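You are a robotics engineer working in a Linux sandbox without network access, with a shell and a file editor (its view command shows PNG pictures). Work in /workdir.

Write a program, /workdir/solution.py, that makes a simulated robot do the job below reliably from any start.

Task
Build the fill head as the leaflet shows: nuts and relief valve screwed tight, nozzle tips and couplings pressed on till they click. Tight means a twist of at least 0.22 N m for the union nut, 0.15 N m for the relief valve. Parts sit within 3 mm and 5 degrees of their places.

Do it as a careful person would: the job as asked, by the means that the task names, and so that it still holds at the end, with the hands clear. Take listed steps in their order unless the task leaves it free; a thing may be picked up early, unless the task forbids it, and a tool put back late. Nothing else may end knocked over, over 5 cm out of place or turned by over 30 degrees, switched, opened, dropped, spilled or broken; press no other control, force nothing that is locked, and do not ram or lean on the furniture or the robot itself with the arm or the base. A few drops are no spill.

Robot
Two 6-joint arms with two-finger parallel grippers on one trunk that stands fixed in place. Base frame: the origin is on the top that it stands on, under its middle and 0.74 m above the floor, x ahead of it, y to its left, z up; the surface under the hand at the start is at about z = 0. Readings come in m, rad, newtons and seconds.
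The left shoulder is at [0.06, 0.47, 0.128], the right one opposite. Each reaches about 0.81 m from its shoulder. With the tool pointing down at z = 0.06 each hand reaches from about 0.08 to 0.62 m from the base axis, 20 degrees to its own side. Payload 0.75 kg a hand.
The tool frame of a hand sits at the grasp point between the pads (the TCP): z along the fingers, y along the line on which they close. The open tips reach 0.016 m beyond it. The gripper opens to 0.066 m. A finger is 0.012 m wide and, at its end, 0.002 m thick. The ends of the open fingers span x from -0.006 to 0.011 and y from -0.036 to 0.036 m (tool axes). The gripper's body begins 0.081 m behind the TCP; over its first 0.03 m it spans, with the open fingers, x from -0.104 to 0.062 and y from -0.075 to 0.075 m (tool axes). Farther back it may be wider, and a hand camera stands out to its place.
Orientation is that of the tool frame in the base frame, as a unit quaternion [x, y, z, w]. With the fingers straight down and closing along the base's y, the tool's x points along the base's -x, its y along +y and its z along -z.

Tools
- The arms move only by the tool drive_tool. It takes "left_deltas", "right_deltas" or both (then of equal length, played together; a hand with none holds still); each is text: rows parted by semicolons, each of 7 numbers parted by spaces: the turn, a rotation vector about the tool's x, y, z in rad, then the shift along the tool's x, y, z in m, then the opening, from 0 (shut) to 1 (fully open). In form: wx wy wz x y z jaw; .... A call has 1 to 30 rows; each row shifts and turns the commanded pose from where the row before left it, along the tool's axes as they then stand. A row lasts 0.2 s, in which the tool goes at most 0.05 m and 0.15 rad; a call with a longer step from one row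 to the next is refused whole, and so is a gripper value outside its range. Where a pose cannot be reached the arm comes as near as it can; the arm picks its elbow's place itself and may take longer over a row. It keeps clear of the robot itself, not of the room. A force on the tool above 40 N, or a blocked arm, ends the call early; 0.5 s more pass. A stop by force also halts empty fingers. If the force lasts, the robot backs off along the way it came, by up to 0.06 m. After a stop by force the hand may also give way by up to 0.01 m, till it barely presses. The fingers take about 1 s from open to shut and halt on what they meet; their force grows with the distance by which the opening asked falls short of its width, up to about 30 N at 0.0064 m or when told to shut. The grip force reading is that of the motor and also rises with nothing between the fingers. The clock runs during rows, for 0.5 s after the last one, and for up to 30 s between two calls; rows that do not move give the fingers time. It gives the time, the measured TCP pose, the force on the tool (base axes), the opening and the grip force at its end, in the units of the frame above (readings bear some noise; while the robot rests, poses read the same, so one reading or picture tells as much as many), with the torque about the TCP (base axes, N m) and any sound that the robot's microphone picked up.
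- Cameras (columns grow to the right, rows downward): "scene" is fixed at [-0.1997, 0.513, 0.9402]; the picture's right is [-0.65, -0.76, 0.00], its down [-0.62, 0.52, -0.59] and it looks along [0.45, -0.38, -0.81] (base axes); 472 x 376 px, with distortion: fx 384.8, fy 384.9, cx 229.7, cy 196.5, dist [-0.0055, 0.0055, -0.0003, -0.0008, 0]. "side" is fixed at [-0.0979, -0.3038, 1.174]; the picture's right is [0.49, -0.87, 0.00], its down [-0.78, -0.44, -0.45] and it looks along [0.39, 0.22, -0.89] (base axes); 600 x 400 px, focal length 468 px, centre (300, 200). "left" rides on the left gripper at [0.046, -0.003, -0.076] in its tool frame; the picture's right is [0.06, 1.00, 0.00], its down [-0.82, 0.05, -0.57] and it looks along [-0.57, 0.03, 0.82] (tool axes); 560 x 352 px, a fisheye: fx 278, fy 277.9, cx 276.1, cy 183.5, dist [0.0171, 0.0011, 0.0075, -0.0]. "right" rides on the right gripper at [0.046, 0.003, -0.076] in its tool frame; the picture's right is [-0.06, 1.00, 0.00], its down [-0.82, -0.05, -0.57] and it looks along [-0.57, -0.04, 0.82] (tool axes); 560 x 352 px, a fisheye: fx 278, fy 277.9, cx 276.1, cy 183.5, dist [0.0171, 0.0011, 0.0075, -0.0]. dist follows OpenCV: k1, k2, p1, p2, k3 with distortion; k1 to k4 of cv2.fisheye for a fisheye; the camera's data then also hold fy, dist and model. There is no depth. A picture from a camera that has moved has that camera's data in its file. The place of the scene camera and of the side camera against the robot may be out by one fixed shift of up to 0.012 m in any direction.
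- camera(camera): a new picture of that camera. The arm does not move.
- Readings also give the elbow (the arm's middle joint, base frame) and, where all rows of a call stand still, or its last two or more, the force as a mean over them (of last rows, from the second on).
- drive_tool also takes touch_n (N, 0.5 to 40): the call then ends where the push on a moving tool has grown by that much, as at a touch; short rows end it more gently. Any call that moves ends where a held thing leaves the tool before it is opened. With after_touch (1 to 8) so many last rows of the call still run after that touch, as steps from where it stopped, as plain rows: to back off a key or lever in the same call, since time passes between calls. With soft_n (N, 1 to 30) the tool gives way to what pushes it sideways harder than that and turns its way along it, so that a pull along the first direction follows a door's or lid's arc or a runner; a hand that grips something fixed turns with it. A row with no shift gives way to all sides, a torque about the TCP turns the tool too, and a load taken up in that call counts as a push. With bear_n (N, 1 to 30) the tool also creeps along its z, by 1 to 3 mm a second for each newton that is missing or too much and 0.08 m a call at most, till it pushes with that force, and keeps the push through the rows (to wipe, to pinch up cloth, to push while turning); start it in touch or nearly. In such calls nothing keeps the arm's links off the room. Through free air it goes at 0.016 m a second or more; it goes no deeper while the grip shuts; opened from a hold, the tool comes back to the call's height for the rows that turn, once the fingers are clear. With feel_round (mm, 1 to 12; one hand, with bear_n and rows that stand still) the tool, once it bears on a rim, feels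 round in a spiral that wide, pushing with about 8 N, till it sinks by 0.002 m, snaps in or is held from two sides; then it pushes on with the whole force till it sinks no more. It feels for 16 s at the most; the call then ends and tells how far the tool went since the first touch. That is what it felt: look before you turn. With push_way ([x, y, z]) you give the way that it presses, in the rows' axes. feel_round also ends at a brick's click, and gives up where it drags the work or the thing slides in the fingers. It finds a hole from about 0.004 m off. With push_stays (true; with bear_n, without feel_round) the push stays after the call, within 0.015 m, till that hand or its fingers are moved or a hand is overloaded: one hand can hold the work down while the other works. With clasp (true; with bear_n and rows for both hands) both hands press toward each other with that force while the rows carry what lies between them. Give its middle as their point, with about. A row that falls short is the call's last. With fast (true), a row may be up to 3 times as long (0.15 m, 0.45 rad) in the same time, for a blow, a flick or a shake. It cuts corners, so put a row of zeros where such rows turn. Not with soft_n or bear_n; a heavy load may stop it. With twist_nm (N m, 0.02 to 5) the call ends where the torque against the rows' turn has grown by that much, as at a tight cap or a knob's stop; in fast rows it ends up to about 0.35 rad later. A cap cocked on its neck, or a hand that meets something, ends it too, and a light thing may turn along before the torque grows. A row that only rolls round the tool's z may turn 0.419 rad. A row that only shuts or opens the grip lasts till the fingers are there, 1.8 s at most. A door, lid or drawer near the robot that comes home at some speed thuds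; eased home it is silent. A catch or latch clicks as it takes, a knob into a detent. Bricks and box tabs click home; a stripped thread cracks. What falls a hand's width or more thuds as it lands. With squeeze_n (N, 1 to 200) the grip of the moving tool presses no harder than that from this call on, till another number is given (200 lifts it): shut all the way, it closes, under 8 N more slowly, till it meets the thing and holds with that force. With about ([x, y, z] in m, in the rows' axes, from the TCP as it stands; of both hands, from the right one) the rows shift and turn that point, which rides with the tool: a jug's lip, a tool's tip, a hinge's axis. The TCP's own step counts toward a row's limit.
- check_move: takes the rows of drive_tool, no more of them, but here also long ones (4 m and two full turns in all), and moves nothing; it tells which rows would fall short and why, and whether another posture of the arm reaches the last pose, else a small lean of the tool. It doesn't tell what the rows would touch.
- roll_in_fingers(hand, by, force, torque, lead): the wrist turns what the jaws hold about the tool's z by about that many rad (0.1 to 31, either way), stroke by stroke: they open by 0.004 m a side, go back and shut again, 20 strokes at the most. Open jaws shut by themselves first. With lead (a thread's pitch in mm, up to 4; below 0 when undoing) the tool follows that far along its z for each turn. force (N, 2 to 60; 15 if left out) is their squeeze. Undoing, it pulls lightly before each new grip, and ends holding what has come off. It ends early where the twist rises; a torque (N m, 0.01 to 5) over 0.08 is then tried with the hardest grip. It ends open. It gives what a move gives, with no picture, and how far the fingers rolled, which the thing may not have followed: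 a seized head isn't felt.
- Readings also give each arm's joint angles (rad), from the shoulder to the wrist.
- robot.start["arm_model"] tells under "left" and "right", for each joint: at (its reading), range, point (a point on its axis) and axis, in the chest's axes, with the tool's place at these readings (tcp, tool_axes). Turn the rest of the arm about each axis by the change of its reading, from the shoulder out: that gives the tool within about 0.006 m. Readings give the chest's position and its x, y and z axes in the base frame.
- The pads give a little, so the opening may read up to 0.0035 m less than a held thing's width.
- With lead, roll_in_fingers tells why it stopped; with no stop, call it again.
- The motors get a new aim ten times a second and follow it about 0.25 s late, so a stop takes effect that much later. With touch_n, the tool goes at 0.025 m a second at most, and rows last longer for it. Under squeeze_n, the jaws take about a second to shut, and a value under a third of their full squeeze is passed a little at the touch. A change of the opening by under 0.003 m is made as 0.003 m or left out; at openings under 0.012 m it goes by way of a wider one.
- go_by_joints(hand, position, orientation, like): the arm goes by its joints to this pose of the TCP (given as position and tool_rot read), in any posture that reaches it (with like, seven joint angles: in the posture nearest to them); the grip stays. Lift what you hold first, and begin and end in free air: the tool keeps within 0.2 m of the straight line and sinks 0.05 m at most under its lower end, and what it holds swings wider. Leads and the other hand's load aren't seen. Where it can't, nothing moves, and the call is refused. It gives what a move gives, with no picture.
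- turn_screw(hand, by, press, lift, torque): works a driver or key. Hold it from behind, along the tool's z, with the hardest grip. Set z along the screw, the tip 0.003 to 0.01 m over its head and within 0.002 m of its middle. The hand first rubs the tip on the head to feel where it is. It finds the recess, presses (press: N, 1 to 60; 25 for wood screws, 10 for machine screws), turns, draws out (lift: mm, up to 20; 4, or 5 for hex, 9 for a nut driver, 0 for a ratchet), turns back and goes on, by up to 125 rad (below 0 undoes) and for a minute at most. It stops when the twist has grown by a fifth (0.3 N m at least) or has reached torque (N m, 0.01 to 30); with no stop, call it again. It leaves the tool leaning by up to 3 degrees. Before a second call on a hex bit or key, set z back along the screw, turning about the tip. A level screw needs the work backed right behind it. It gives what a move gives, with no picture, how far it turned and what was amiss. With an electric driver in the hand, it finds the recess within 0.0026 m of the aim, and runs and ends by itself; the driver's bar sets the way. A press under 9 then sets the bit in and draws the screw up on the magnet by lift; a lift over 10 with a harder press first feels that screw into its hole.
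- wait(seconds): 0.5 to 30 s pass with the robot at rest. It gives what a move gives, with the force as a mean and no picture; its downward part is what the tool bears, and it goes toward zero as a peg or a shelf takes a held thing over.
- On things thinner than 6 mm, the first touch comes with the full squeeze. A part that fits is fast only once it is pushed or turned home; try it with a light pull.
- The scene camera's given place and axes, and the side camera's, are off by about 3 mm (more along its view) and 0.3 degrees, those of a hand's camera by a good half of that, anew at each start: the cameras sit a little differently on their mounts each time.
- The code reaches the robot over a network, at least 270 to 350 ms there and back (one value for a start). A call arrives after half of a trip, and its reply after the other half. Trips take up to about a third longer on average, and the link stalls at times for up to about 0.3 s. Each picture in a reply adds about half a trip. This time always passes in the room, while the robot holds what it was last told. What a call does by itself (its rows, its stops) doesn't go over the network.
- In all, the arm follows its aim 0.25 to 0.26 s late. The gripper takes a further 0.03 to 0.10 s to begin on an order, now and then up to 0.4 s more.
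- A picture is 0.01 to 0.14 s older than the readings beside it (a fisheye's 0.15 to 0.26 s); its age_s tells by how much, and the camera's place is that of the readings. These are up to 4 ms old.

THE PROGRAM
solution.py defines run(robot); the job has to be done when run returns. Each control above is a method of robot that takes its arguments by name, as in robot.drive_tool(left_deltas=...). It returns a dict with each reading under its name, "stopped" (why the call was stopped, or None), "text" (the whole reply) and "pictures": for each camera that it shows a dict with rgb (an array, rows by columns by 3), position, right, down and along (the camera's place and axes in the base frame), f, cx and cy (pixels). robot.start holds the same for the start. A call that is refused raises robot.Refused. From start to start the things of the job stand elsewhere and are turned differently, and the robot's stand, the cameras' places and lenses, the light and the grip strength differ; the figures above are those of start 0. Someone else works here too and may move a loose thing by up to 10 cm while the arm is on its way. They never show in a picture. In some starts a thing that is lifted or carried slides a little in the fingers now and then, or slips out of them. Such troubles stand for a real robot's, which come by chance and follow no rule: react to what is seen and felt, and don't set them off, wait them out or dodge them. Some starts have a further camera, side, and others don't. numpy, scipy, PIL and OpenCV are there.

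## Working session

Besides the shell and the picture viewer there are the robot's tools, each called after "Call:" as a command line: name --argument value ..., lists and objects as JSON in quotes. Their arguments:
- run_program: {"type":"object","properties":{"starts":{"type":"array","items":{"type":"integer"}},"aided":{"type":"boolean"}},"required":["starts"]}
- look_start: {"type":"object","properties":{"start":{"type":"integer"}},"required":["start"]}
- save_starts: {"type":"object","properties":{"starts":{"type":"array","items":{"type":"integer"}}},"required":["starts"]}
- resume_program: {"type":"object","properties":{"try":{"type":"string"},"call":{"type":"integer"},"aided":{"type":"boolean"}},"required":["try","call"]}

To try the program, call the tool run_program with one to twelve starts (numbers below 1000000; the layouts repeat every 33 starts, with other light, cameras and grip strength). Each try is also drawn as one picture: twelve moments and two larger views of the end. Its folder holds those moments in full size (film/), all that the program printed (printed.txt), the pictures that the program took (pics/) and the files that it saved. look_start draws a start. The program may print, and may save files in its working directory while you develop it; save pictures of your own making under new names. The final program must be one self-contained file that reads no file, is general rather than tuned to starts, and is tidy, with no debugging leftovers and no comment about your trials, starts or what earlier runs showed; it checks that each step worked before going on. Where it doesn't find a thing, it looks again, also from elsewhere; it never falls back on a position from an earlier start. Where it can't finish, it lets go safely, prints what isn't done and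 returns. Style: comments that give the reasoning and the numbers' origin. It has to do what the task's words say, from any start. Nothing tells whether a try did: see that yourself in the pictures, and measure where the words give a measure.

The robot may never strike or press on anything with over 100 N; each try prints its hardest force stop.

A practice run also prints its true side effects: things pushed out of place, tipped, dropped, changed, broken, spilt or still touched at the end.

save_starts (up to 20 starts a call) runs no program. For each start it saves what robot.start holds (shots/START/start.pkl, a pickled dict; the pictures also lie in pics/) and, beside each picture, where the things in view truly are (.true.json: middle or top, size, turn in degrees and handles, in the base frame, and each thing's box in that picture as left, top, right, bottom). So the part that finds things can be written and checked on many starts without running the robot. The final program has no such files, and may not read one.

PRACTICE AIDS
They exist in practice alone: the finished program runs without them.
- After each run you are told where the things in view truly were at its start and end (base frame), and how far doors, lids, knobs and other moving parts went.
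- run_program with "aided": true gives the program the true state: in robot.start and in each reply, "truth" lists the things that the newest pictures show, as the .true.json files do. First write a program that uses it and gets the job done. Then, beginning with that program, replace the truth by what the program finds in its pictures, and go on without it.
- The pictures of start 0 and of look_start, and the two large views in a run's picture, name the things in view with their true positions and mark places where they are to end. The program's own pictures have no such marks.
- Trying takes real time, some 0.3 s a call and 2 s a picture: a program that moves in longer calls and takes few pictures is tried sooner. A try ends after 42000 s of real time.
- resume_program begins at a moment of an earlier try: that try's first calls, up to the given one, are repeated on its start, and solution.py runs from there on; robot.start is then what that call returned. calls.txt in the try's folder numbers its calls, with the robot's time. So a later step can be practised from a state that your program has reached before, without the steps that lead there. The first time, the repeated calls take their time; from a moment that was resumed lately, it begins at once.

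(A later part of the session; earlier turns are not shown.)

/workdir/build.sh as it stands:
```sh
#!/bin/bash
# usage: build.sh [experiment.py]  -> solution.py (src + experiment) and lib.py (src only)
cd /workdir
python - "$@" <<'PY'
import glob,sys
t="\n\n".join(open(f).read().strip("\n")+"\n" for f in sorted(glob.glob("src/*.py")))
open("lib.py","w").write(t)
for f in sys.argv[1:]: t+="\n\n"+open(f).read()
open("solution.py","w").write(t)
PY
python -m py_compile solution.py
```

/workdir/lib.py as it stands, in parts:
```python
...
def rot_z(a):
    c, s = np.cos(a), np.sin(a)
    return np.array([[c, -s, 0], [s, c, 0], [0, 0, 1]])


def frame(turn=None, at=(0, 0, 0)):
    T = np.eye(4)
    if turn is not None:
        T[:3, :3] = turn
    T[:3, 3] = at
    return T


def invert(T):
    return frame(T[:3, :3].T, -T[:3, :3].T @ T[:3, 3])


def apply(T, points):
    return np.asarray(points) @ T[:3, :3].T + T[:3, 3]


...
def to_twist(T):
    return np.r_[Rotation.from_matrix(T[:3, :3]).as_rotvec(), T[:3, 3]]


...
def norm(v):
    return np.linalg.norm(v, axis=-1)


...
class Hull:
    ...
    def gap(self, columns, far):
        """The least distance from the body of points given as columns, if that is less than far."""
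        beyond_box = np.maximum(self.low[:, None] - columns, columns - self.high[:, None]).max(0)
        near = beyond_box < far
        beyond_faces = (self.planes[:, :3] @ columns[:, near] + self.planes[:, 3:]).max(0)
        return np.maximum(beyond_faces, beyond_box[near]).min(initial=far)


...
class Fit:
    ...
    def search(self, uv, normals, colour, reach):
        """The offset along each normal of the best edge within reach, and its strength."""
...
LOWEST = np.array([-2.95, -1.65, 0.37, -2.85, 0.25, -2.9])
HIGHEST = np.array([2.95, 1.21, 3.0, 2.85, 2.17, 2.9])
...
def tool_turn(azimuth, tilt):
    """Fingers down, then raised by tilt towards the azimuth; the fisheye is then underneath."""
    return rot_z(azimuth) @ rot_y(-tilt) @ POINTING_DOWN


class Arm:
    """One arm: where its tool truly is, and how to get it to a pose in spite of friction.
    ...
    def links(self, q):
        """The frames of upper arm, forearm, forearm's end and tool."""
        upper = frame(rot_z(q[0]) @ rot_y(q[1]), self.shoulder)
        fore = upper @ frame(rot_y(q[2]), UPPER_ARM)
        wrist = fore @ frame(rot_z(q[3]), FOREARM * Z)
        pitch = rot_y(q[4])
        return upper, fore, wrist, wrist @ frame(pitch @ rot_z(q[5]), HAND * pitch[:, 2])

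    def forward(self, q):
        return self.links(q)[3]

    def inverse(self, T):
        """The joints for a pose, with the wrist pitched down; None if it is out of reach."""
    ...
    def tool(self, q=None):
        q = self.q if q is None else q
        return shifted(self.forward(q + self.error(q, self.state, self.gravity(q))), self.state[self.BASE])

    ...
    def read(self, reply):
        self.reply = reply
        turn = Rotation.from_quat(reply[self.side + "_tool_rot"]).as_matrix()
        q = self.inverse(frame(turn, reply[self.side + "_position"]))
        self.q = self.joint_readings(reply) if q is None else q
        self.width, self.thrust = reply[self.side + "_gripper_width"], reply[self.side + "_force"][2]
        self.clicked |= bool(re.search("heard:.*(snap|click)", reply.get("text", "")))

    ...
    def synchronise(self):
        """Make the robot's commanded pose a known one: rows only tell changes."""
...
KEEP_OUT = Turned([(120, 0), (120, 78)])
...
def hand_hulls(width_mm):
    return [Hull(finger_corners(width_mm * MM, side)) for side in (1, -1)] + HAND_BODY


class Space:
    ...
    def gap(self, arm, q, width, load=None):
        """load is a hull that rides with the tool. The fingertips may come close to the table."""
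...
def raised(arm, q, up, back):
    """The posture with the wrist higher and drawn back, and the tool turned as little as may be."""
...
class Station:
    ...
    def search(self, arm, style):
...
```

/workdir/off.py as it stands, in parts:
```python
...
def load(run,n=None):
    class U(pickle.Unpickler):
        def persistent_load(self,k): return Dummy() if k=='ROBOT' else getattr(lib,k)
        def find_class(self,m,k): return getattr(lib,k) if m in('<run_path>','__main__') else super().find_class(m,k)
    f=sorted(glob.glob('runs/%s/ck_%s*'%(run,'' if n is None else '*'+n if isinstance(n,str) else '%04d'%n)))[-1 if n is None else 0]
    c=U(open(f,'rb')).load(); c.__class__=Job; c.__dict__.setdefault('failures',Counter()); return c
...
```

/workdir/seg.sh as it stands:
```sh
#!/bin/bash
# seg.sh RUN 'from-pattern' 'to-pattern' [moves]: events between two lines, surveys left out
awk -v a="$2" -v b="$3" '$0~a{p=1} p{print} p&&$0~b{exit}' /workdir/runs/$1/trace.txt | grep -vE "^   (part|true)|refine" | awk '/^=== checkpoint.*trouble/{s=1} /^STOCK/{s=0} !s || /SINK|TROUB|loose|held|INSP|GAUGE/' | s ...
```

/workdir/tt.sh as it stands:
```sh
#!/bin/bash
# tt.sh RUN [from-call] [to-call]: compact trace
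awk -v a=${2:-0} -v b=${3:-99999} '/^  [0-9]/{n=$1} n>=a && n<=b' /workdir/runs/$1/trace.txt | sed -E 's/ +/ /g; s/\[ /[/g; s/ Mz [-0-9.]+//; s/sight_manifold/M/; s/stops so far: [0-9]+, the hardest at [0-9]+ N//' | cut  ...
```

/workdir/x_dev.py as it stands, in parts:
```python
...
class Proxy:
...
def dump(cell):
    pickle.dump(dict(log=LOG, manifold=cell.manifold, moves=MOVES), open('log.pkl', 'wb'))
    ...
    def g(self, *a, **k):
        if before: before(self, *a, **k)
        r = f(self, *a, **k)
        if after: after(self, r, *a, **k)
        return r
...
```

```bash
cd /workdir; W=200 ./tt.sh 043_start17 1143 1162 | grep -v " M n"; W=120 ./tt.sh 043_start17 1189 1194 | grep -v " M n"; python - <<'EOF'
import re,glob
for f in sorted(glob.glob('/workdir/runs/04[3]_*/trace.txt'))+sorted(glob.glob('/workdir/runs/039_*/trace.txt')):
    t=open(f).read().split('\n'); o=[]
    for i,l in enumerate(t):
        if 'snap' in l or 'heard' in l and 'click' in l:
            m=re.search(r'\[ *(-?\d+) +(-?\d+) +(-?\d+)\].*w([\d.]+) g(\d+) F \[ *(-?\d+) +(-?\d+) +(-?\d+)',l)
            if m: o.append('%s/%s%s'%(m[3],m[8],'' if float(m[4])>14.5 else 'p'))
    print(f.split('/')[-2],*o)
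EOF
```

```text
 1143 2654s l [281 2 198] off [-0.5 0.6 0.1] w11.5 g0 F [7 -16 5] 
 1144 2656s l [281 1 198] off [-0.6 -1.2 -0.2] w11.5 g0 F [9 -18 7] 
 1145 2658s l [281 3 199] off [-0.5 1.2 1.3] w11.5 g0 F [6 -13 5] 
 1146 2659s l [283 2 197] off [0.8 0.1 -0.7] w11.5 g0 F [8 -18 6] 
 1147 2661s l [282 1 199] off [0.4 -0.7 1.2] w11.5 g0 F [7 -14 5] 
 1148 2662s l [281 3 191] off [-0.5 0.8 -1.5] w11.5 g0 F [8 -17 6] 
 1149 2663s l [282 3 188] off [-0.2 1.2 -1.3] w12.2 g3 F [1 -4 6] 
 1150 2664s l [281 3 188] off [-0.5 0.9 0.4] w12.6 g3 F [5 -14 18] 
 1151 2666s l [281 3 187] off [-0.7 1.1 0.7] w12.9 g4 F [6 -14 19] 
 1152 2667s l [281 4 187] off [-1. 1.7 0.5] w13.3 g6 F [-2 3 10] 
 1153 2669s l [281 4 186] off [-1.2 2. 0.6] w13.7 g10 F [2 -6 20] 
 1154 2670s l [280 4 186] off [-1.3 2. 0.9] w13.7 g10 F [0 1 17] 
 1155 2671s l [281 4 186] off [-1.2 2. 1. ] w13.7 g9 F [-2 5 14] 
 1156 2672s l [281 4 186] off [-1.2 2. 0.9] w13.7 g10 F [1 -2 24] 
 1157 2674s l [280 4 186] off [-1.3 2.1 0.9] w13.7 g10 F [3 -8 30] 
 1158 2675s l [280 4 185] off [-1.5 2.6 0.3] w14.1 g11 F [5 -11 34] 
 1159 2676s l [281 5 185] off [0. 0. 0.] w14.4 g13 F [1 -5 6]  stopped in row 2 (left hand): the force on the tool passed its limit at 40 N (the readings are from after the stop); the commanded pose i
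 1160 2678s l [281 1 190] off [0. 0. 0.] w11.8 g0 F [2 -5 4]  stopped in row 2 (left hand): the held thing left the tool; the commanded pose is now the measured one
PUSH clicked False
 1161 2679s l [281 2 212] off [0.2 0.3 -1.2] w11.8 g0 F [-7 16 -7] 
 1162 2684s l [299 600 270] off [-1. 0.2 -0.2] w11.8 g0 F [7 4 6] 
 1189 2734s l [281 3 187] off [0. 0. 0.] w11.8 g0 F [2 -4 2]  stopped in row 4 (left hand): the held thing left the tool
PUSH clicked True
 1190 2736s l [282 3 213] off [0.3 -0. -0.2] w11.8 g0 F [-7 15 -7] 
DONE nozzle tip 2 1190 2736s cpu 187 mem 366
=== checkpoint 1190 nozzle tip 2
WAY nozzle tip 1 [121. -60. 7.] NONE
WAY clearing ('nozzle tip', 'right', '125/0/0.5', '3.6', array([386., -70.]))
 1191 2745s l [301 600 273] off [0.5 0.2 3.3] w11.8 g0 F [6 3 6] 
 1192 2752s r [118 -64 58] off [1.1 0.6 1.7] w28.1 g0 F [2 1 2] 
 v279 fit_of n36 sh0.84 q0.77 d [-2. -1.2 -0.7] ax [2.8 2.2 0. ]
 v279 fit_of n16 sh0.31 q0.30 d [-0.9 -0.3 0.6] ax [-0.1 0.2 0. ]
 1194 2755s r [116 -65 19] off [1.1 0.6 -0.3] w28.1 g0 F [0 2 5] 
043_start15 170/16 169/22 162/24 167/26 70/27 71/16
043_start16 169/17 167/16 163/21 161/24 68/22 69/24
043_start17 171/15 168/27 182/13p 169/15 68/28 68/23
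043_start18 170/24 160/23 158/27 167/21 69/21 69/25
043_start19
043_start20 171/16 168/21 164/28 169/13 69/24 69/25
043_start21 169/21 170/22 170/9 170/19 69/22 70/20
043_start22 168/24 169/28 169/27 170/17 71/18
039_start3 168/25
039_start4 172/19 156/12p 169/20 167/21 70/23 62/1
039_start5 172/19 170/17 168/23 168/20 68/28 68/23
039_start6 171/18 168/18 170/22 182/19p 69/22 71/17
039_start7 169/12 148/3p 169/16 168/14 97/31p 68/20
039_start8
```

```bash
cd /workdir; W=100 ./tt.sh 043_start17 1118 1138 | grep -v " M n"; W=120 ./seg.sh 043_start18 'DONE grey' 'DONE black' | grep -v "^===" 
```

```text
 1118 2621s l [282 4 184] off [0.9 0.9 -0.4] w16.3 g33 F [7 -15 4] 
 1119 2623s l [281 4 187] off [0.4 0.9 2.7] w16.3 g33 F [3 -5 -1] 
 1120 2624s l [280 2 182] off [-1.1 -0.7 -2.6] w16.3 g33 F [8 -16 6] 
 1121 2626s l [281 3 185] off [0. -0. 0.5] w16.3 g33 F [9 -17 5] 
 1122 2628s l [281 2 178] off [0.3 -0.2 1.3] w16.3 g32 F [8 -16 5] 
 1123 2629s l [281 3 178] off [0.3 0. 5.7] w16.3 g33 F [8 -15 8] 
 1124 2630s l [281 3 178] off [0.3 0. 5.7] w16.3 g33 F [7 -14 7] 
SINK nozzle tip True 8.9 of 7.0 F6
 1125 2631s l [281 3 177] off [0.1 0.6 0.8] w16.3 g33 F [-3 7 -3] 
 1126 2632s l [281 4 177] off [-0.2 0.8 0.5] w16.3 g33 F [-3 6 0] 
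 1127 2634s l [281 3 176] off [-0.4 0.7 -0.3] w16.3 g33 F [-1 2 4] 
 1128 2635s l [280 3 174] off [-0.6 0.7 -0.3] w16.3 g33 F [0 -1 10] 
 1129 2636s l [280 4 173] off [-0.7 0.9 -0. ] w16.3 g33 F [6 -15 23] 
 1130 2637s l [280 4 173] off [-0.8 1. 0.9] w16.3 g33 F [3 -6 20] 
 1131 2639s l [280 4 173] off [-0.9 1.3 0.7] w16.3 g33 F [4 -8 23] 
 1132 2640s l [280 4 173] off [-0.8 1.4 0.8] w16.3 g33 F [6 -13 27] 
 1133 2641s l [280 4 172] off [-1. 1.8 0.1] w16.6 g33 F [7 -14 28] 
 1134 2642s l [279 5 170] off [-1.5 2.1 -1. ] w16.6 g34 F [5 -10 26] 
 1135 2644s l [279 6 164] off [-2.2 3.6 -4.7] w15.5 g33 F [4 -10 26] 
 1136 2646s l [279 6 164] off [-1.7 3.3 -0.6] w15.5 g33 F [-6 13 -12] 
PUSH clicked False
 1137 2647s l [281 4 166] off [-0.4 1.3 1.9] w27.8 g0 F [-3 5 -5] 
 1138 2649s l [281 3 194] off [0.4 -0.6 0.2] w27.8 g0 F [-7 16 -7] 
DONE grey coupling on GAS 1236 2932s cpu 130 mem 273
WAY black coupling on BEER [276. -225. 12.] r90(0.4+0.2) > r37(4.6+2.2) > l0(0.5+2.3)
 v259 fit_of n94 sh0.65 q0.53 d [-2.6 1.3 0.7] ax [3.8 -1.6 -0. ]
 v259 fit_of n44 sh0.34 q0.28 d [0.7 0.5 1.8] ax [-3.7 1.8 -3.1]
 v260 held n99 q0.60/0.60 pad [0.7 -0. 0.9] lean -0.7 
 v261 held n100 q0.62/0.62 
SINK coupling True 0.9 of -1.0 F12
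 v262 fit_of n98 sh0.69 q0.55 d [-1.1 1.1 1.8] ax [0.2 0. -0.4]
 v262 fit_of n47 sh0.38 q0.31 d [-1.2 1.7 3.1] ax [0.4 0.2 -2.9]
WAY black coupling on BEER [159. 1. 13.] r37(4.4+1.9) > l0(0.6+2.3)
 v263 fit_of n49 sh0.82 q0.66 d [-0.8 0.6 0.6] ax [-0.5 0.1 -1.2]
 v263 fit_of n42 sh0.95 q0.87 d [-1.8 -0.9 3.5] ax [1.6 0.2 -3.9]
TROUBLE the coupling lies the other way round < sight_loose take bring step assemble
STOCK 1331 3161s cpu 155 mem 284 views 264..299 missing [] rack 1 leaflet 2
WAY black coupling on BEER [161. 1. 16.] r-52(1.6+2.2) > l0(0.5+2.3)
 v300 fit_of n38 sh0.26 q0.23 d [-5.6 1. -1. ] ax [7.9 0.7 -1.7]
 v300 fit_of n56 sh0.46 q0.38 d [4. 0. -0.4] ax [-11.7 -0.4 0.3]
TROUBLE the coupling is not where it was < sight_loose take bring step assemble
STOCK 1402 3334s cpu 171 mem 334 views 301..333 missing [] rack 1 leaflet 2
WAY black coupling on BEER [159. 0. 11.] r37(6.4+2.9) > l0(0.6+2.3)
 v334 fit_of n61 sh0.86 q0.70 d [-2.5 1.5 1.6] ax [1.4 0.1 -1. ]
 v334 fit_of n41 sh0.85 q0.80 d [-3.1 0. 3.7] ax [1.8 0.1 -2.2]
TROUBLE the coupling lies the other way round < sight_loose take bring step assemble
STOCK 1481 3532s cpu 186 mem 389 views 335..370 missing [] rack 1 leaflet 2
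WAY black coupling on BEER [160. 1. 14.] l-52(1.8+2.3) > l0(0.5+2.3)
 v371 fit_of n31 sh0.24 q0.22 d [3.9 -1.5 -0.3] ax [-15.3 2. -2. ]
 v371 fit_of n52 sh0.39 q0.34 d [-5.8 -1.4 0.4] ax [11.6 -1.8 -0.1]
TROUBLE the coupling is not where it was < sight_loose take bring step assemble
STOCK 1559 3721s cpu 205 mem 484 views 372..407 missing [] rack 1 leaflet 2
WAY black coupling on BEER [159. 0. 11.] r37(7.4+3.9) > l0(0.6+2.3)
 v408 fit_of n63 sh0.89 q0.70 d [-1.9 1.9 2. ] ax [1. 0.1 -0.9]
 v408 fit_of n40 sh0.83 q0.78 d [-3.4 0.4 4.1] ax [3.2 0. -2.2]
 v409 held n90 q0.67/0.67 pad [1. 0.1 -0.7] lean -0.6 
 v410 held n100 q0.67/0.68 
SINK coupling True 1.6 of -1.0 F16
 v411 fit_of n95 sh0.76 q0.67 d [-1.1 0.1 1.5] ax [-0.2 0.6 -0. ]
 v411 fit_of n25 sh0.40 q0.36 d [1.1 1.8 -0.5] ax [-3.9 -1.9 0.2]
WAY black coupling on BEER [159. -59. 25.] l0(0.4+2.3)
 v412 fit_of n96 sh0.79 q0.63 d [-1.1 -0.9 1.5] ax [0.6 -0.5 0. ]
 v412 fit_of n34 sh0.51 q0.44 d [-0.5 5.8 -3.9] ax [-3.2 -5.5 0.4]
 v413 held n102 q0.60/0.60 pad [0.4 0.3 -0.6] lean 0.7 
 v414 held n97 q0.60/0.61 
 v415 held n97 q0.58/0.58 
SINK coupling True 8.5 of 6.0 F13
 1604 3825s l [276 90 69] off [0.1 -0.8 -1.6] w24.0 g33 F [6 -14 25] heard: snap 
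PUSH clicked True
DONE black coupling on BEER 1607 3830s cpu 213 mem 484
```

```bash
cd /workdir; W=140 ./seg.sh 043_start22 'DONE grey' 'DONE black' | grep -v "^===" | head -40; grep "part coupling" runs/043_start22/trace.txt | uniq -c | cut -c1-80; grep "part coupling" runs/043_start18/trace.txt | uniq -c | cut -c1-80
```

```text
DONE grey coupling on GAS 1340 2813s cpu 137 mem 338
WAY black coupling on BEER [379. 17. 11.] NONE
WAY clearing None
TROUBLE there is no coupling that a hand can bring < next_leg bring step assemble run
STOCK 1415 2984s cpu 151 mem 338 views 291..326 missing [] rack 1 leaflet 2
WAY black coupling on BEER [380. 17. 11.] NONE
WAY clearing None
TROUBLE there is no coupling that a hand can bring < next_leg bring step assemble run
STOCK 1489 3152s cpu 163 mem 378 views 327..362 missing [] rack 1 leaflet 2
WAY black coupling on BEER [380. 17. 11.] NONE
WAY clearing ('coupling', 'right', '55/67/0.8', '8.5', array([172., 21.]))
 v363 fit_of n78 sh0.57 q0.45 d [-0.7 0.8 0.9] ax [4.1 -0.2 -0.7]
 v363 fit_of n46 sh0.37 q0.34 d [3.9 1.1 1.1] ax [-2.6 -0.1 2.5]
TROUBLE out of the right arm's reach < glide take bring step assemble
TROUBLE stopped on the way: stopped in row 7 (right hand): the force on the tool passed its limit at 40 N (the readings are from after the s
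TROUBLE stopped on the way: stopped in row 9 (right hand): the force on the tool passed its limit at 40 N (the readings are from after the s
STOCK 1640 3502s cpu 185 mem 378 views 399..433 missing [] rack 1 leaflet 2
WAY black coupling on BEER [381. 18. 12.] NONE
WAY clearing None
TROUBLE there is no coupling that a hand can bring < next_leg bring step assemble run
STOCK 1714 3671s cpu 200 mem 443 views 434..469 missing [] rack 1 leaflet 2
WAY black coupling on BEER [380. 17. 12.] NONE
WAY clearing None
TROUBLE there is no coupling that a hand can bring < next_leg bring step assemble run
STOCK 1788 3841s cpu 215 mem 533 views 470..505 missing [] rack 1 leaflet 2
WAY black coupling on BEER [381. 17. 11.] NONE
WAY clearing None
TROUBLE there is no coupling that a hand can bring < next_leg bring step assemble run
      1    part coupling [ 455. -492.   12.] tilt 96 shade 1.52
      1    part coupling [380.  17.  11.] tilt 95 shade 0.44
      1    part coupling [ 455. -492.   12.] tilt 96 shade 1.52
      1    part coupling [380.  18.  11.] tilt 96 shade 0.44
      1    part coupling [ 455. -492.   12.] tilt 96 shade 1.52
      1    part coupling [379.  17.  11.] tilt 95 shade 0.44
      2    part coupling [380.  17.  11.] tilt 95 shade 0.44
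      1    part coupling [381.  18.  12.] tilt 96 shade 0.44
      1    part coupling [380.  17.  12.] tilt 96 shade 0.44
      1    part coupling [381.  17.  11.] tilt 96 shade 0.44
      1    part coupling [ 226. -408.   12.] tilt 96 shade 1.31
      1    part coupling [ 275. -225.   12.] tilt 96 shade 0.57
      1    part coupling [ 226. -409.   12.] tilt 96 shade 1.31
      1    part coupling [ 276. -225.   12.] tilt 96 shade 0.57
      1    part coupling [161.   1.  16.] tilt 82 shade 0.57
      1    part coupling [159.   0.  11.] tilt 96 shade 0.44
      1    part coupling [160.   1.  14.] tilt 87 shade 0.44
      1    part coupling [159.   0.  11.] tilt 96 shade 0.46
```

```bash
cd /workdir; grep -h -B3 "out of reach" runs/043_*/trace.txt runs/039_*/trace.txt | sed -E 's/ +/ /g' | cut -c1-420 | grep -v "manifold" | tail -22; cat x_base.py | head -40; grep -c OK /tmp/t24.out; grep BAD /tmp/t24.out | cut -c1-150
```

```text
 v224 fit_of n45 sh0.96 q0.91 d [-0.5 -1.4 0.8] ax [-1.3 -0.8 0. ]
 v224 fit_of n21 sh0.47 q0.45 d [-1.2 -1.3 0.4] ax [ 1.5 1. -0. ]
TROUBLE the right arm would meet the robot's own body < send follow glide take bring
 1057 2423s r [ 165 -367 31] off [0. 0. 0.] w33.9 g0 F [0 0 5] Mz -0.02 right hand out of reach, approached as far as the arm can: row 4 (row 4: the arm would meet the robot's body; short by 0.007 m and 0.0 rad) stops so far: 1, the hardest at 40 N
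--
 1112 2509s r [ 214 -517 25] off [ 1.5 -1.1 2.9] w27.5 g0 F [ 4 -2 5] Mz 0.15 
 1113 2510s r [ 214 -517 25] off [ 1.7 -1.4 3. ] w27.5 g0 F [ 4 -2 8] Mz 0.32 
TROUBLE the right arm would meet the robot's own body < send follow home_in take bring
 1114 2512s r [ 214 -517 26] off [0. 0. 0.] w27.5 g0 F [ 1 -1 6] Mz 0.03 right hand out of reach, approached as far as the arm can: row 3 (row 3: the arm would meet the robot's body; short by 0.004 m and 0.017 rad)
--
 part coupling [407. -65. 12.] tilt 95 shade 0.90
WAY nozzle tip 3 [ 214. -510. 11.] r62(3.2+2.2) > r-52(2.8+2.5) > r0(0.7+1.0)
TROUBLE the right arm would meet the robot's own body < send follow travel go_to take
 1190 2696s r [ 217 -514 68] off [0. 0. 0.] w27.9 g0 F [ 6 -5 -2] Mz 0.07 right hand out of reach, approached as far as the arm can: row 18 (row 18: the arm would meet the robot's body; short by 0.007 m and 0.052 rad)
--
 part coupling [407. -65. 12.] tilt 95 shade 0.90
WAY nozzle tip 3 [ 214. -510. 12.] r-76(4.1+1.5) > l-52(2.5+2.6) > r0(0.7+1.0)
TROUBLE the right arm would meet the robot's own body < send follow travel go_to take
 1265 2881s r [ 216 -520 67] off [0. 0. 0.] w22.7 g0 F [ 5 -5 -1] Mz 0.08 right hand out of reach, approached as far as the arm can: row 12 (row 12: the arm would meet the robot's body; short by 0.008 m and 0.035 rad)
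def run(robot):
    robot = Proxy(robot); cell = Hands(robot); L, R = cell.arms
    try:
        for arm in cell.arms: arm.synchronise()
        cell.park(R)
        for arm in cell.arms:
            cell.calibrate(arm); cell.park(arm)
        cell.survey(); checkpoint(cell, 'survey'); print(robot.n, cell.manifold[:3, 3] * 1e3)
        for i, p in enumerate(cell.parts): print(i, p.shape.name, p.middle() * 1e3, round(np.degrees(heading(p.pose[:3, 2]))), round(getattr(p, 'clarity', 0), 2), round(p.shade, 2))
    finally:
        dump(cell)
1099
BAD 038_start2 union nut 180 [347. 135.] gap 9  7s
BAD 038_start2 can bell 63 [ 148. -391.] gap 1  0s
BAD 038_start2 can bell 180 [ 200. -471.] gap 14  10s
BAD 038_start1 union nut 0 [355. 124.] gap 3  1s
BAD 039_start5 can bell 63 [ 631. -217.] gap 18  0s
BAD 038_start1 union nut 180 [458.  51.] gap 18  8s
BAD 039_start7 fill tube 93 [313. 356.] gap 2  0s
BAD 038_start1 fill tube 93 [539. 154.] gap 6  0s
BAD 038_start1 nozzle tip 90 [  92. -346.] gap 9  0s
BAD 039_start4 union nut 180 [289. 432.] gap 4  6s
BAD 039_start7 coupling 0 [ 155. -528.] gap 0  1s
BAD 039_start6 union nut 180 [492. 113.] gap 12  7s
BAD 038_start2 can bell 0 [ 179. -465.] gap 0  2s
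BAD 039_start6 relief valve 0 [ 795. -272.] gap 59  0s
BAD 038_start2 can bell 180 [ 199. -462.] gap 15  9s
BAD 038_start2 can bell 180 [ 208. -457.] gap 16  7s
BAD 038_start1 nozzle tip 0 [ 165. -431.] gap 1  1s
BAD 038_start2 can bell 180 [ 197. -406.] gap 26  10s
```

```bash
cd /workdir; ./build.sh x_dev.py; python - <<'EOF'
from off import *
for run,ns in (('043_start21',[1057]),('039_start6',[1114,1190,1265])):
    c=load(run,'survey'); M=pickle.load(open('runs/%s/log.pkl'%run,'rb'))['moves']
    for n in ns:
        m=[m for m in M if m['n']==n][0]; arm=c.arms[m['side']=='right']; q=m['q']; up,fo,wr,tool=arm.links(q); H=hand_hulls(round(m['w']*1e3)); base=arm.shoulder*[1,1,0]
        o=[]
        for h in H:
            P=apply(tool,h.corners)-base; i=norm(P[:,:2]).argmin(); o.append('r%d z%d'%(norm(P[i,:2])*1e3,P[i,2]*1e3))
        print(run,n,q,'tilt %.2f'%np.arccos(-tool[2,2]),o,'wrist r%d z%d'%(norm((wr[:3,3]-base)[:2])*1e3,wr[2,3]*1e3))
        print('    keepout',[round(h.gap(apply(invert(tool),KEEP_OUT.skin+base).T.copy(),.1)*1e3) for h in H])
EOF
ls runs/034_start0 runs/035_start0 | head -30; grep -l check_move *.py; grep -h "check_move" -r runs/03*/calls.txt | head -2 | cut -c1-400
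```

```text
043_start21 1057 [ 0.83 -0.47  2.73 -0.07  0.89  0.28] tilt 0.06 ['r126 z79', 'r116 z81', 'r125 z140', 'r117 z160', 'r85 z105', 'r175 z174', 'r103 z264'] wrist r149 z232
    keepout [7, -1, 31, 36, 25, 56, 50]
039_start6 1114 [-0.75 -0.16  2.61  0.47  1.08  0.75] tilt 0.52 ['r174 z14', 'r123 z88', 'r92 z118', 'r119 z121', 'r155 z107', 'r161 z96', 'r128 z139'] wrist r201 z202
    keepout [54, 5, 13, 17, 33, 32, 30]
039_start6 1190 [-0.72 -0.29  2.54  0.42  1.26 -2.2 ] tilt 0.52 ['r128 z131', 'r175 z51', 'r97 z158', 'r125 z170', 'r166 z120', 'r151 z168', 'r134 z180'] wrist r205 z244
    keepout [16, 49, 42, 48, 45, 72, 54]
039_start6 1265 [-0.55 -0.4   2.56  0.24  1.15  1.12] tilt 0.27 ['r173 z54', 'r127 z124', 'r92 z157', 'r119 z161', 'r156 z145', 'r159 z150', 'r128 z178'] wrist r188 z260
    keepout [49, 19, 56, 60, 59, 68, 75]
runs/034_start0:
calls.txt
ck_0823_tipheld.pkl
ck_0841_tip.pkl
film
film.png
log.pkl
printed.txt
solution.py
trace.txt

runs/035_start0:
calls.txt
film
film.png
printed.txt
probe.pkl
solution.py
trace.txt
lib.py
solution.py
774 1687.1 s check_move
775 1687.5 s check_move
```

```bash
cd /workdir; awk '/^def run\(robot\)/{c++} {a[NR]=$0} END{for(i=NR-32;i<=NR;i++) print a[i]}' runs/035_start0/solution.py; head -12 runs/035_start0/printed.txt | cut -c1-400
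```

```text
                a.jaw = 1
            cell.parts = [p for p in cell.parts if p.state == 'fitted']; n = len(cell.parts); cell.floor = 0
            views = []
            for arm in cell.arms:
                for q in cell.survey_postures(arm):
                    cell.travel(arm, q); views.append(cell.sight_manifold(arm))
                cell.park(arm)
            P = cell.parts; cell.parts = []; cell.plate += P; cell.take_stock(views); cell.plate = cell.plate[:9]
            cell.parts = P + [p for p in cell.parts if p.shape is not TUBE]
            for p in cell.parts[n:]: tr('  found', p.shape.name, p.middle() * 1e3)


def run(robot):
    robot = Proxy(robot); cell = restore(robot, '033_start0', 773); L, R = cell.arms; arm = R
    rng = np.random.default_rng(1); out = []
    base = Space([Body(shape, frame(at=(R.shoulder + R.state[R.BASE]) * [1, 1, 0])) for shape in (ARM_BASE, BASE_BOX)]); base.FAR = 0.08; base.floor = -1
    pole = Space([Body(POLE, frame())]); pole.FAR = 0.08; pole.floor = -1; table = Space([Body(POLE, frame(at=(5, 5, 0)))])
    n = [0, 0]
    while min(n) < 110:
        k = int(n[1] < n[0]); c = (R.shoulder * [1, 1, 0], np.zeros(3))[k]
        at = c + rot_z(rng.uniform(-2, 2)) @ X * rng.uniform(0.08, 0.3) + rng.uniform(0.015, 0.06) * Z
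        T = frame(tool_turn(rng.uniform(-4, 4), rng.uniform(-0.75, 1.0)), at); q = arm.joints_for(T, False)
        if q is None or table.hand_gap(T, 0.04) < 0.003: continue
        g = [s.gap(arm, q, 0.04) for s in (base, pole)]
        if not 0.002 < g[k] < 0.05 or g[1 - k] < 0.06: continue
        n[k] += 1
        up = raised(arm, q, 0.15, 0); Q = list(np.linspace(arm.command, up, 16)) + list(np.linspace(up, q, 8)[1:]); P = [arm.forward(x) for x in Q]
        text = ';'.join(' '.join('%.6f' % v for v in (*to_twist(invert(a) @ b), 0.6)) for a, b in zip(P, P[1:]))
        try: r = robot.check_move(right_deltas=text)['text']
        except robot.Refused as e: r = 'REFUSED ' + str(e)
        pts = apply(invert(T), (base, pole)[k].points)
        out.append((k, g[k], q, T, [h.gap(pts, 0.08) for h in hand_hulls(40)], r))
    pickle.dump(out, open('probe.pkl', 'wb'))
```

```bash
cd /workdir; cat > x_probe.py <<'EOF'
import pickle
def run(robot):
    arm = Arm(robot, 'right'); arm.synchronise(); rng = np.random.default_rng(2); out = []; c = arm.shoulder * [1, 1, 0]
    ok = lambda q: q is not None and np.minimum(q - LOWEST, HIGHEST - q).min() > 0
    while len(out) < 900:
        a = rng.uniform(-1.7, 1.9); u = rot_z(a) @ X; z = 0.008 + 0.2 * rng.random() ** 2; R = tool_turn(rng.uniform(-np.pi, np.pi), rng.uniform(-1.1, 1.1) * rng.random() ** 0.5); jaw = rng.uniform(0.3, 1)
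        Q = []
        for r in np.arange(0.29, 0.05, -0.012):
            q = arm.inverse(frame(R, c + r * u + z * Z))
            if not ok(q): break
            Q.append(q)
        if len(Q) < 9 or min(apply(arm.forward(Q[0]), h.corners)[:, 2].min() for h in hand_hulls(40)[2:]) < 0: continue
        up = raised(arm, Q[0], 0.12, 0); Q = list(np.linspace(arm.command, up, 9)) + Q[:21]; P = [arm.forward(x) for x in Q]
        text = ';'.join(' '.join('%.6f' % v for v in (*to_twist(invert(p) @ b), jaw)) for p, b in zip(P, P[1:]))
        try: r = robot.check_move(right_deltas=text)['text']
        except robot.Refused as e: r = 'REFUSED ' + str(e)
        out.append((np.array(Q), jaw, r))
    pickle.dump(out, open('probe.pkl', 'wb'))
    for o in out[:3]: print(o[2][:400])
EOF
./build.sh x_probe.py
```

```text
(no output)
```

Call:
run_program --starts '[0]' --aided true

```text
start 0: the program ran to its end; ended at 331 s after 901 calls; force stops 0; side effects: none; picture: runs/044_start0/film.png
truly, at the start (base frame, m): fill tube middle [0.319, 0.345, 0.066], turned -92.0 degrees; can bell middle [0.364, -0.358, 0.015], turned 137.0 degrees; fill tube middle [0.318, 0.3, 0.066], turned -92.0 degrees; can bell middle [0.578, -0.431, 0.015], turned -54.0 degrees; fill tube middle [0.316, 0.256, 0.066], turned -92.0 degrees; can bell middle [0.346, -0.628, 0.015], turned -25.0 degrees; fill tube middle [0.314, 0.211, 0.066], turned -92.0 degrees; can bell middle [0.146, -0.215, 0.015], turned 42.0 degrees; union nut middle [0.078, 0.276, 0.009], turned -59.0 degrees; nozzle tip middle [0.31, -0.492, 0.009], turned -25.0 degrees; union nut middle [0.428, 0.018, 0.009], turned -163.0 degrees; nozzle tip middle [0.421, -0.251, 0.009], turned -155.0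 degrees; union nut middle [0.587, 0.28, 0.009], turned 36.0 degrees; nozzle tip middle [0.25, -0.299, 0.009], turned -113.0 degrees; union nut middle [0.459, 0.182, 0.009], turned -136.0 degrees; nozzle tip middle [0.476, -0.373, 0.009], turned -123.0 degrees
truly, at the end (base frame, m): fill tube middle [0.319, 0.345, 0.066], turned -92.0 degrees; can bell middle [0.364, -0.358, 0.015], turned 137.0 degrees; fill tube middle [0.318, 0.3, 0.066], turned -92.0 degrees; can bell middle [0.578, -0.431, 0.015], turned -54.0 degrees; fill tube middle [0.316, 0.256, 0.066], turned -92.0 degrees; can bell middle [0.346, -0.628, 0.015], turned -25.0 degrees; fill tube middle [0.314, 0.211, 0.066], turned -92.0 degrees; can bell middle [0.146, -0.215, 0.015], turned 42.0 degrees; union nut middle [0.078, 0.276, 0.009], turned -59.0 degrees; nozzle tip middle [0.31, -0.492, 0.009], turned -25.0 degrees; union nut middle [0.428, 0.018, 0.009], turned -163.0 degrees; nozzle tip middle [0.421, -0.251, 0.009], turned -155.0 degrees; union nut middle [0.587, 0.28, 0.009], turned 36.0 degrees; nozzle tip middle [0.25, -0.299, 0.009], turned -113.0 degrees; union nut middle [0.459, 0.182, 0.009], turned -136.0 degrees; nozzle tip middle [0.476, -0.373, 0.009], turned -123.0 degrees
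right hand would fall short: row 12, 13, 14, 15, 16, 17 (row 12: the arm would meet the robot's body; short by 0.012 m and 0.0 rad; no clear posture reaches the last pose from here; it does with the tool turned by [-0.157, 0.367, -0.332] rad about the base axes)
right hand would fall short: row 18, 19, 20, 21, 22, 23 (row 18: the arm would meet the robot's body; short by 0.009 m and 0.0 rad; no clear posture reaches the last pose from here)
right hand would fall short: row 23, 24, 25, 26, 27, 28 (row 23: the arm would meet the robot's body; short by 0.009 m and 0.0 rad; no clear posture reaches the last pose from here)
```

```bash
cd /workdir && ls && wc -l src/*.py && cat build.sh
```

```text
D.pkl
__pycache__
a1.py
a10.py
a11.py
a12.py
a2.py
a3.py
a4.py
a5.py
a6.py
a7.py
a8.py
a9.py
base0.py
build.sh
bv.py
cv.py
dev.py
dv.py
ed.py
ev.sh
fake.py
fitshape.py
fr.py
kin0.py
lib.py
off.py
old_press.py
ov.py
pics
pl.py
poses.pkl
pu.py
runs
seg.sh
shots
sk.py
solution.py
src
st.py
start0
sv.py
sw.py
t1.py
t10.py
t11.py
t12.py
t13.py
t14.py
t2.py
t20.py
t21.py
t22.py
t23.py
t24.py
t25.py
t26.py
t27.py
t28.py
t3.py
t4.py
t5.py
t6.py
t7.py
t8.py
t9.py
tt.sh
util.py
v
x_base.py
x_close.py
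x_dev.py
x_drop.py
x_e.py
x_h.py
x_probe.py
x_survey.py
    94 src/10_geometry.py
   127 src/20_shapes.py
   219 src/25_things.py
   213 src/30_camera.py
   212 src/35_plan.py
   290 src/40_arm.py
    94 src/45_space.py
   234 src/50_cell.py
   140 src/55_grasps.py
    77 src/58_ways.py
   173 src/60_hands.py
   153 src/65_fitting.py
   122 src/70_job.py
  2148 total
#!/bin/bash
# usage: build.sh [experiment.py]  -> solution.py (src + experiment) and lib.py (src only)
cd /workdir
python - "$@" <<'PY'
import glob,sys
t="\n\n".join(open(f).read().strip("\n")+"\n" for f in sorted(glob.glob("src/*.py")))
open("lib.py","w").write(t)
for f in sys.argv[1:]: t+="\n\n"+open(f).read()
open("solution.py","w").write(t)
PY
python -m py_compile solution.py
```

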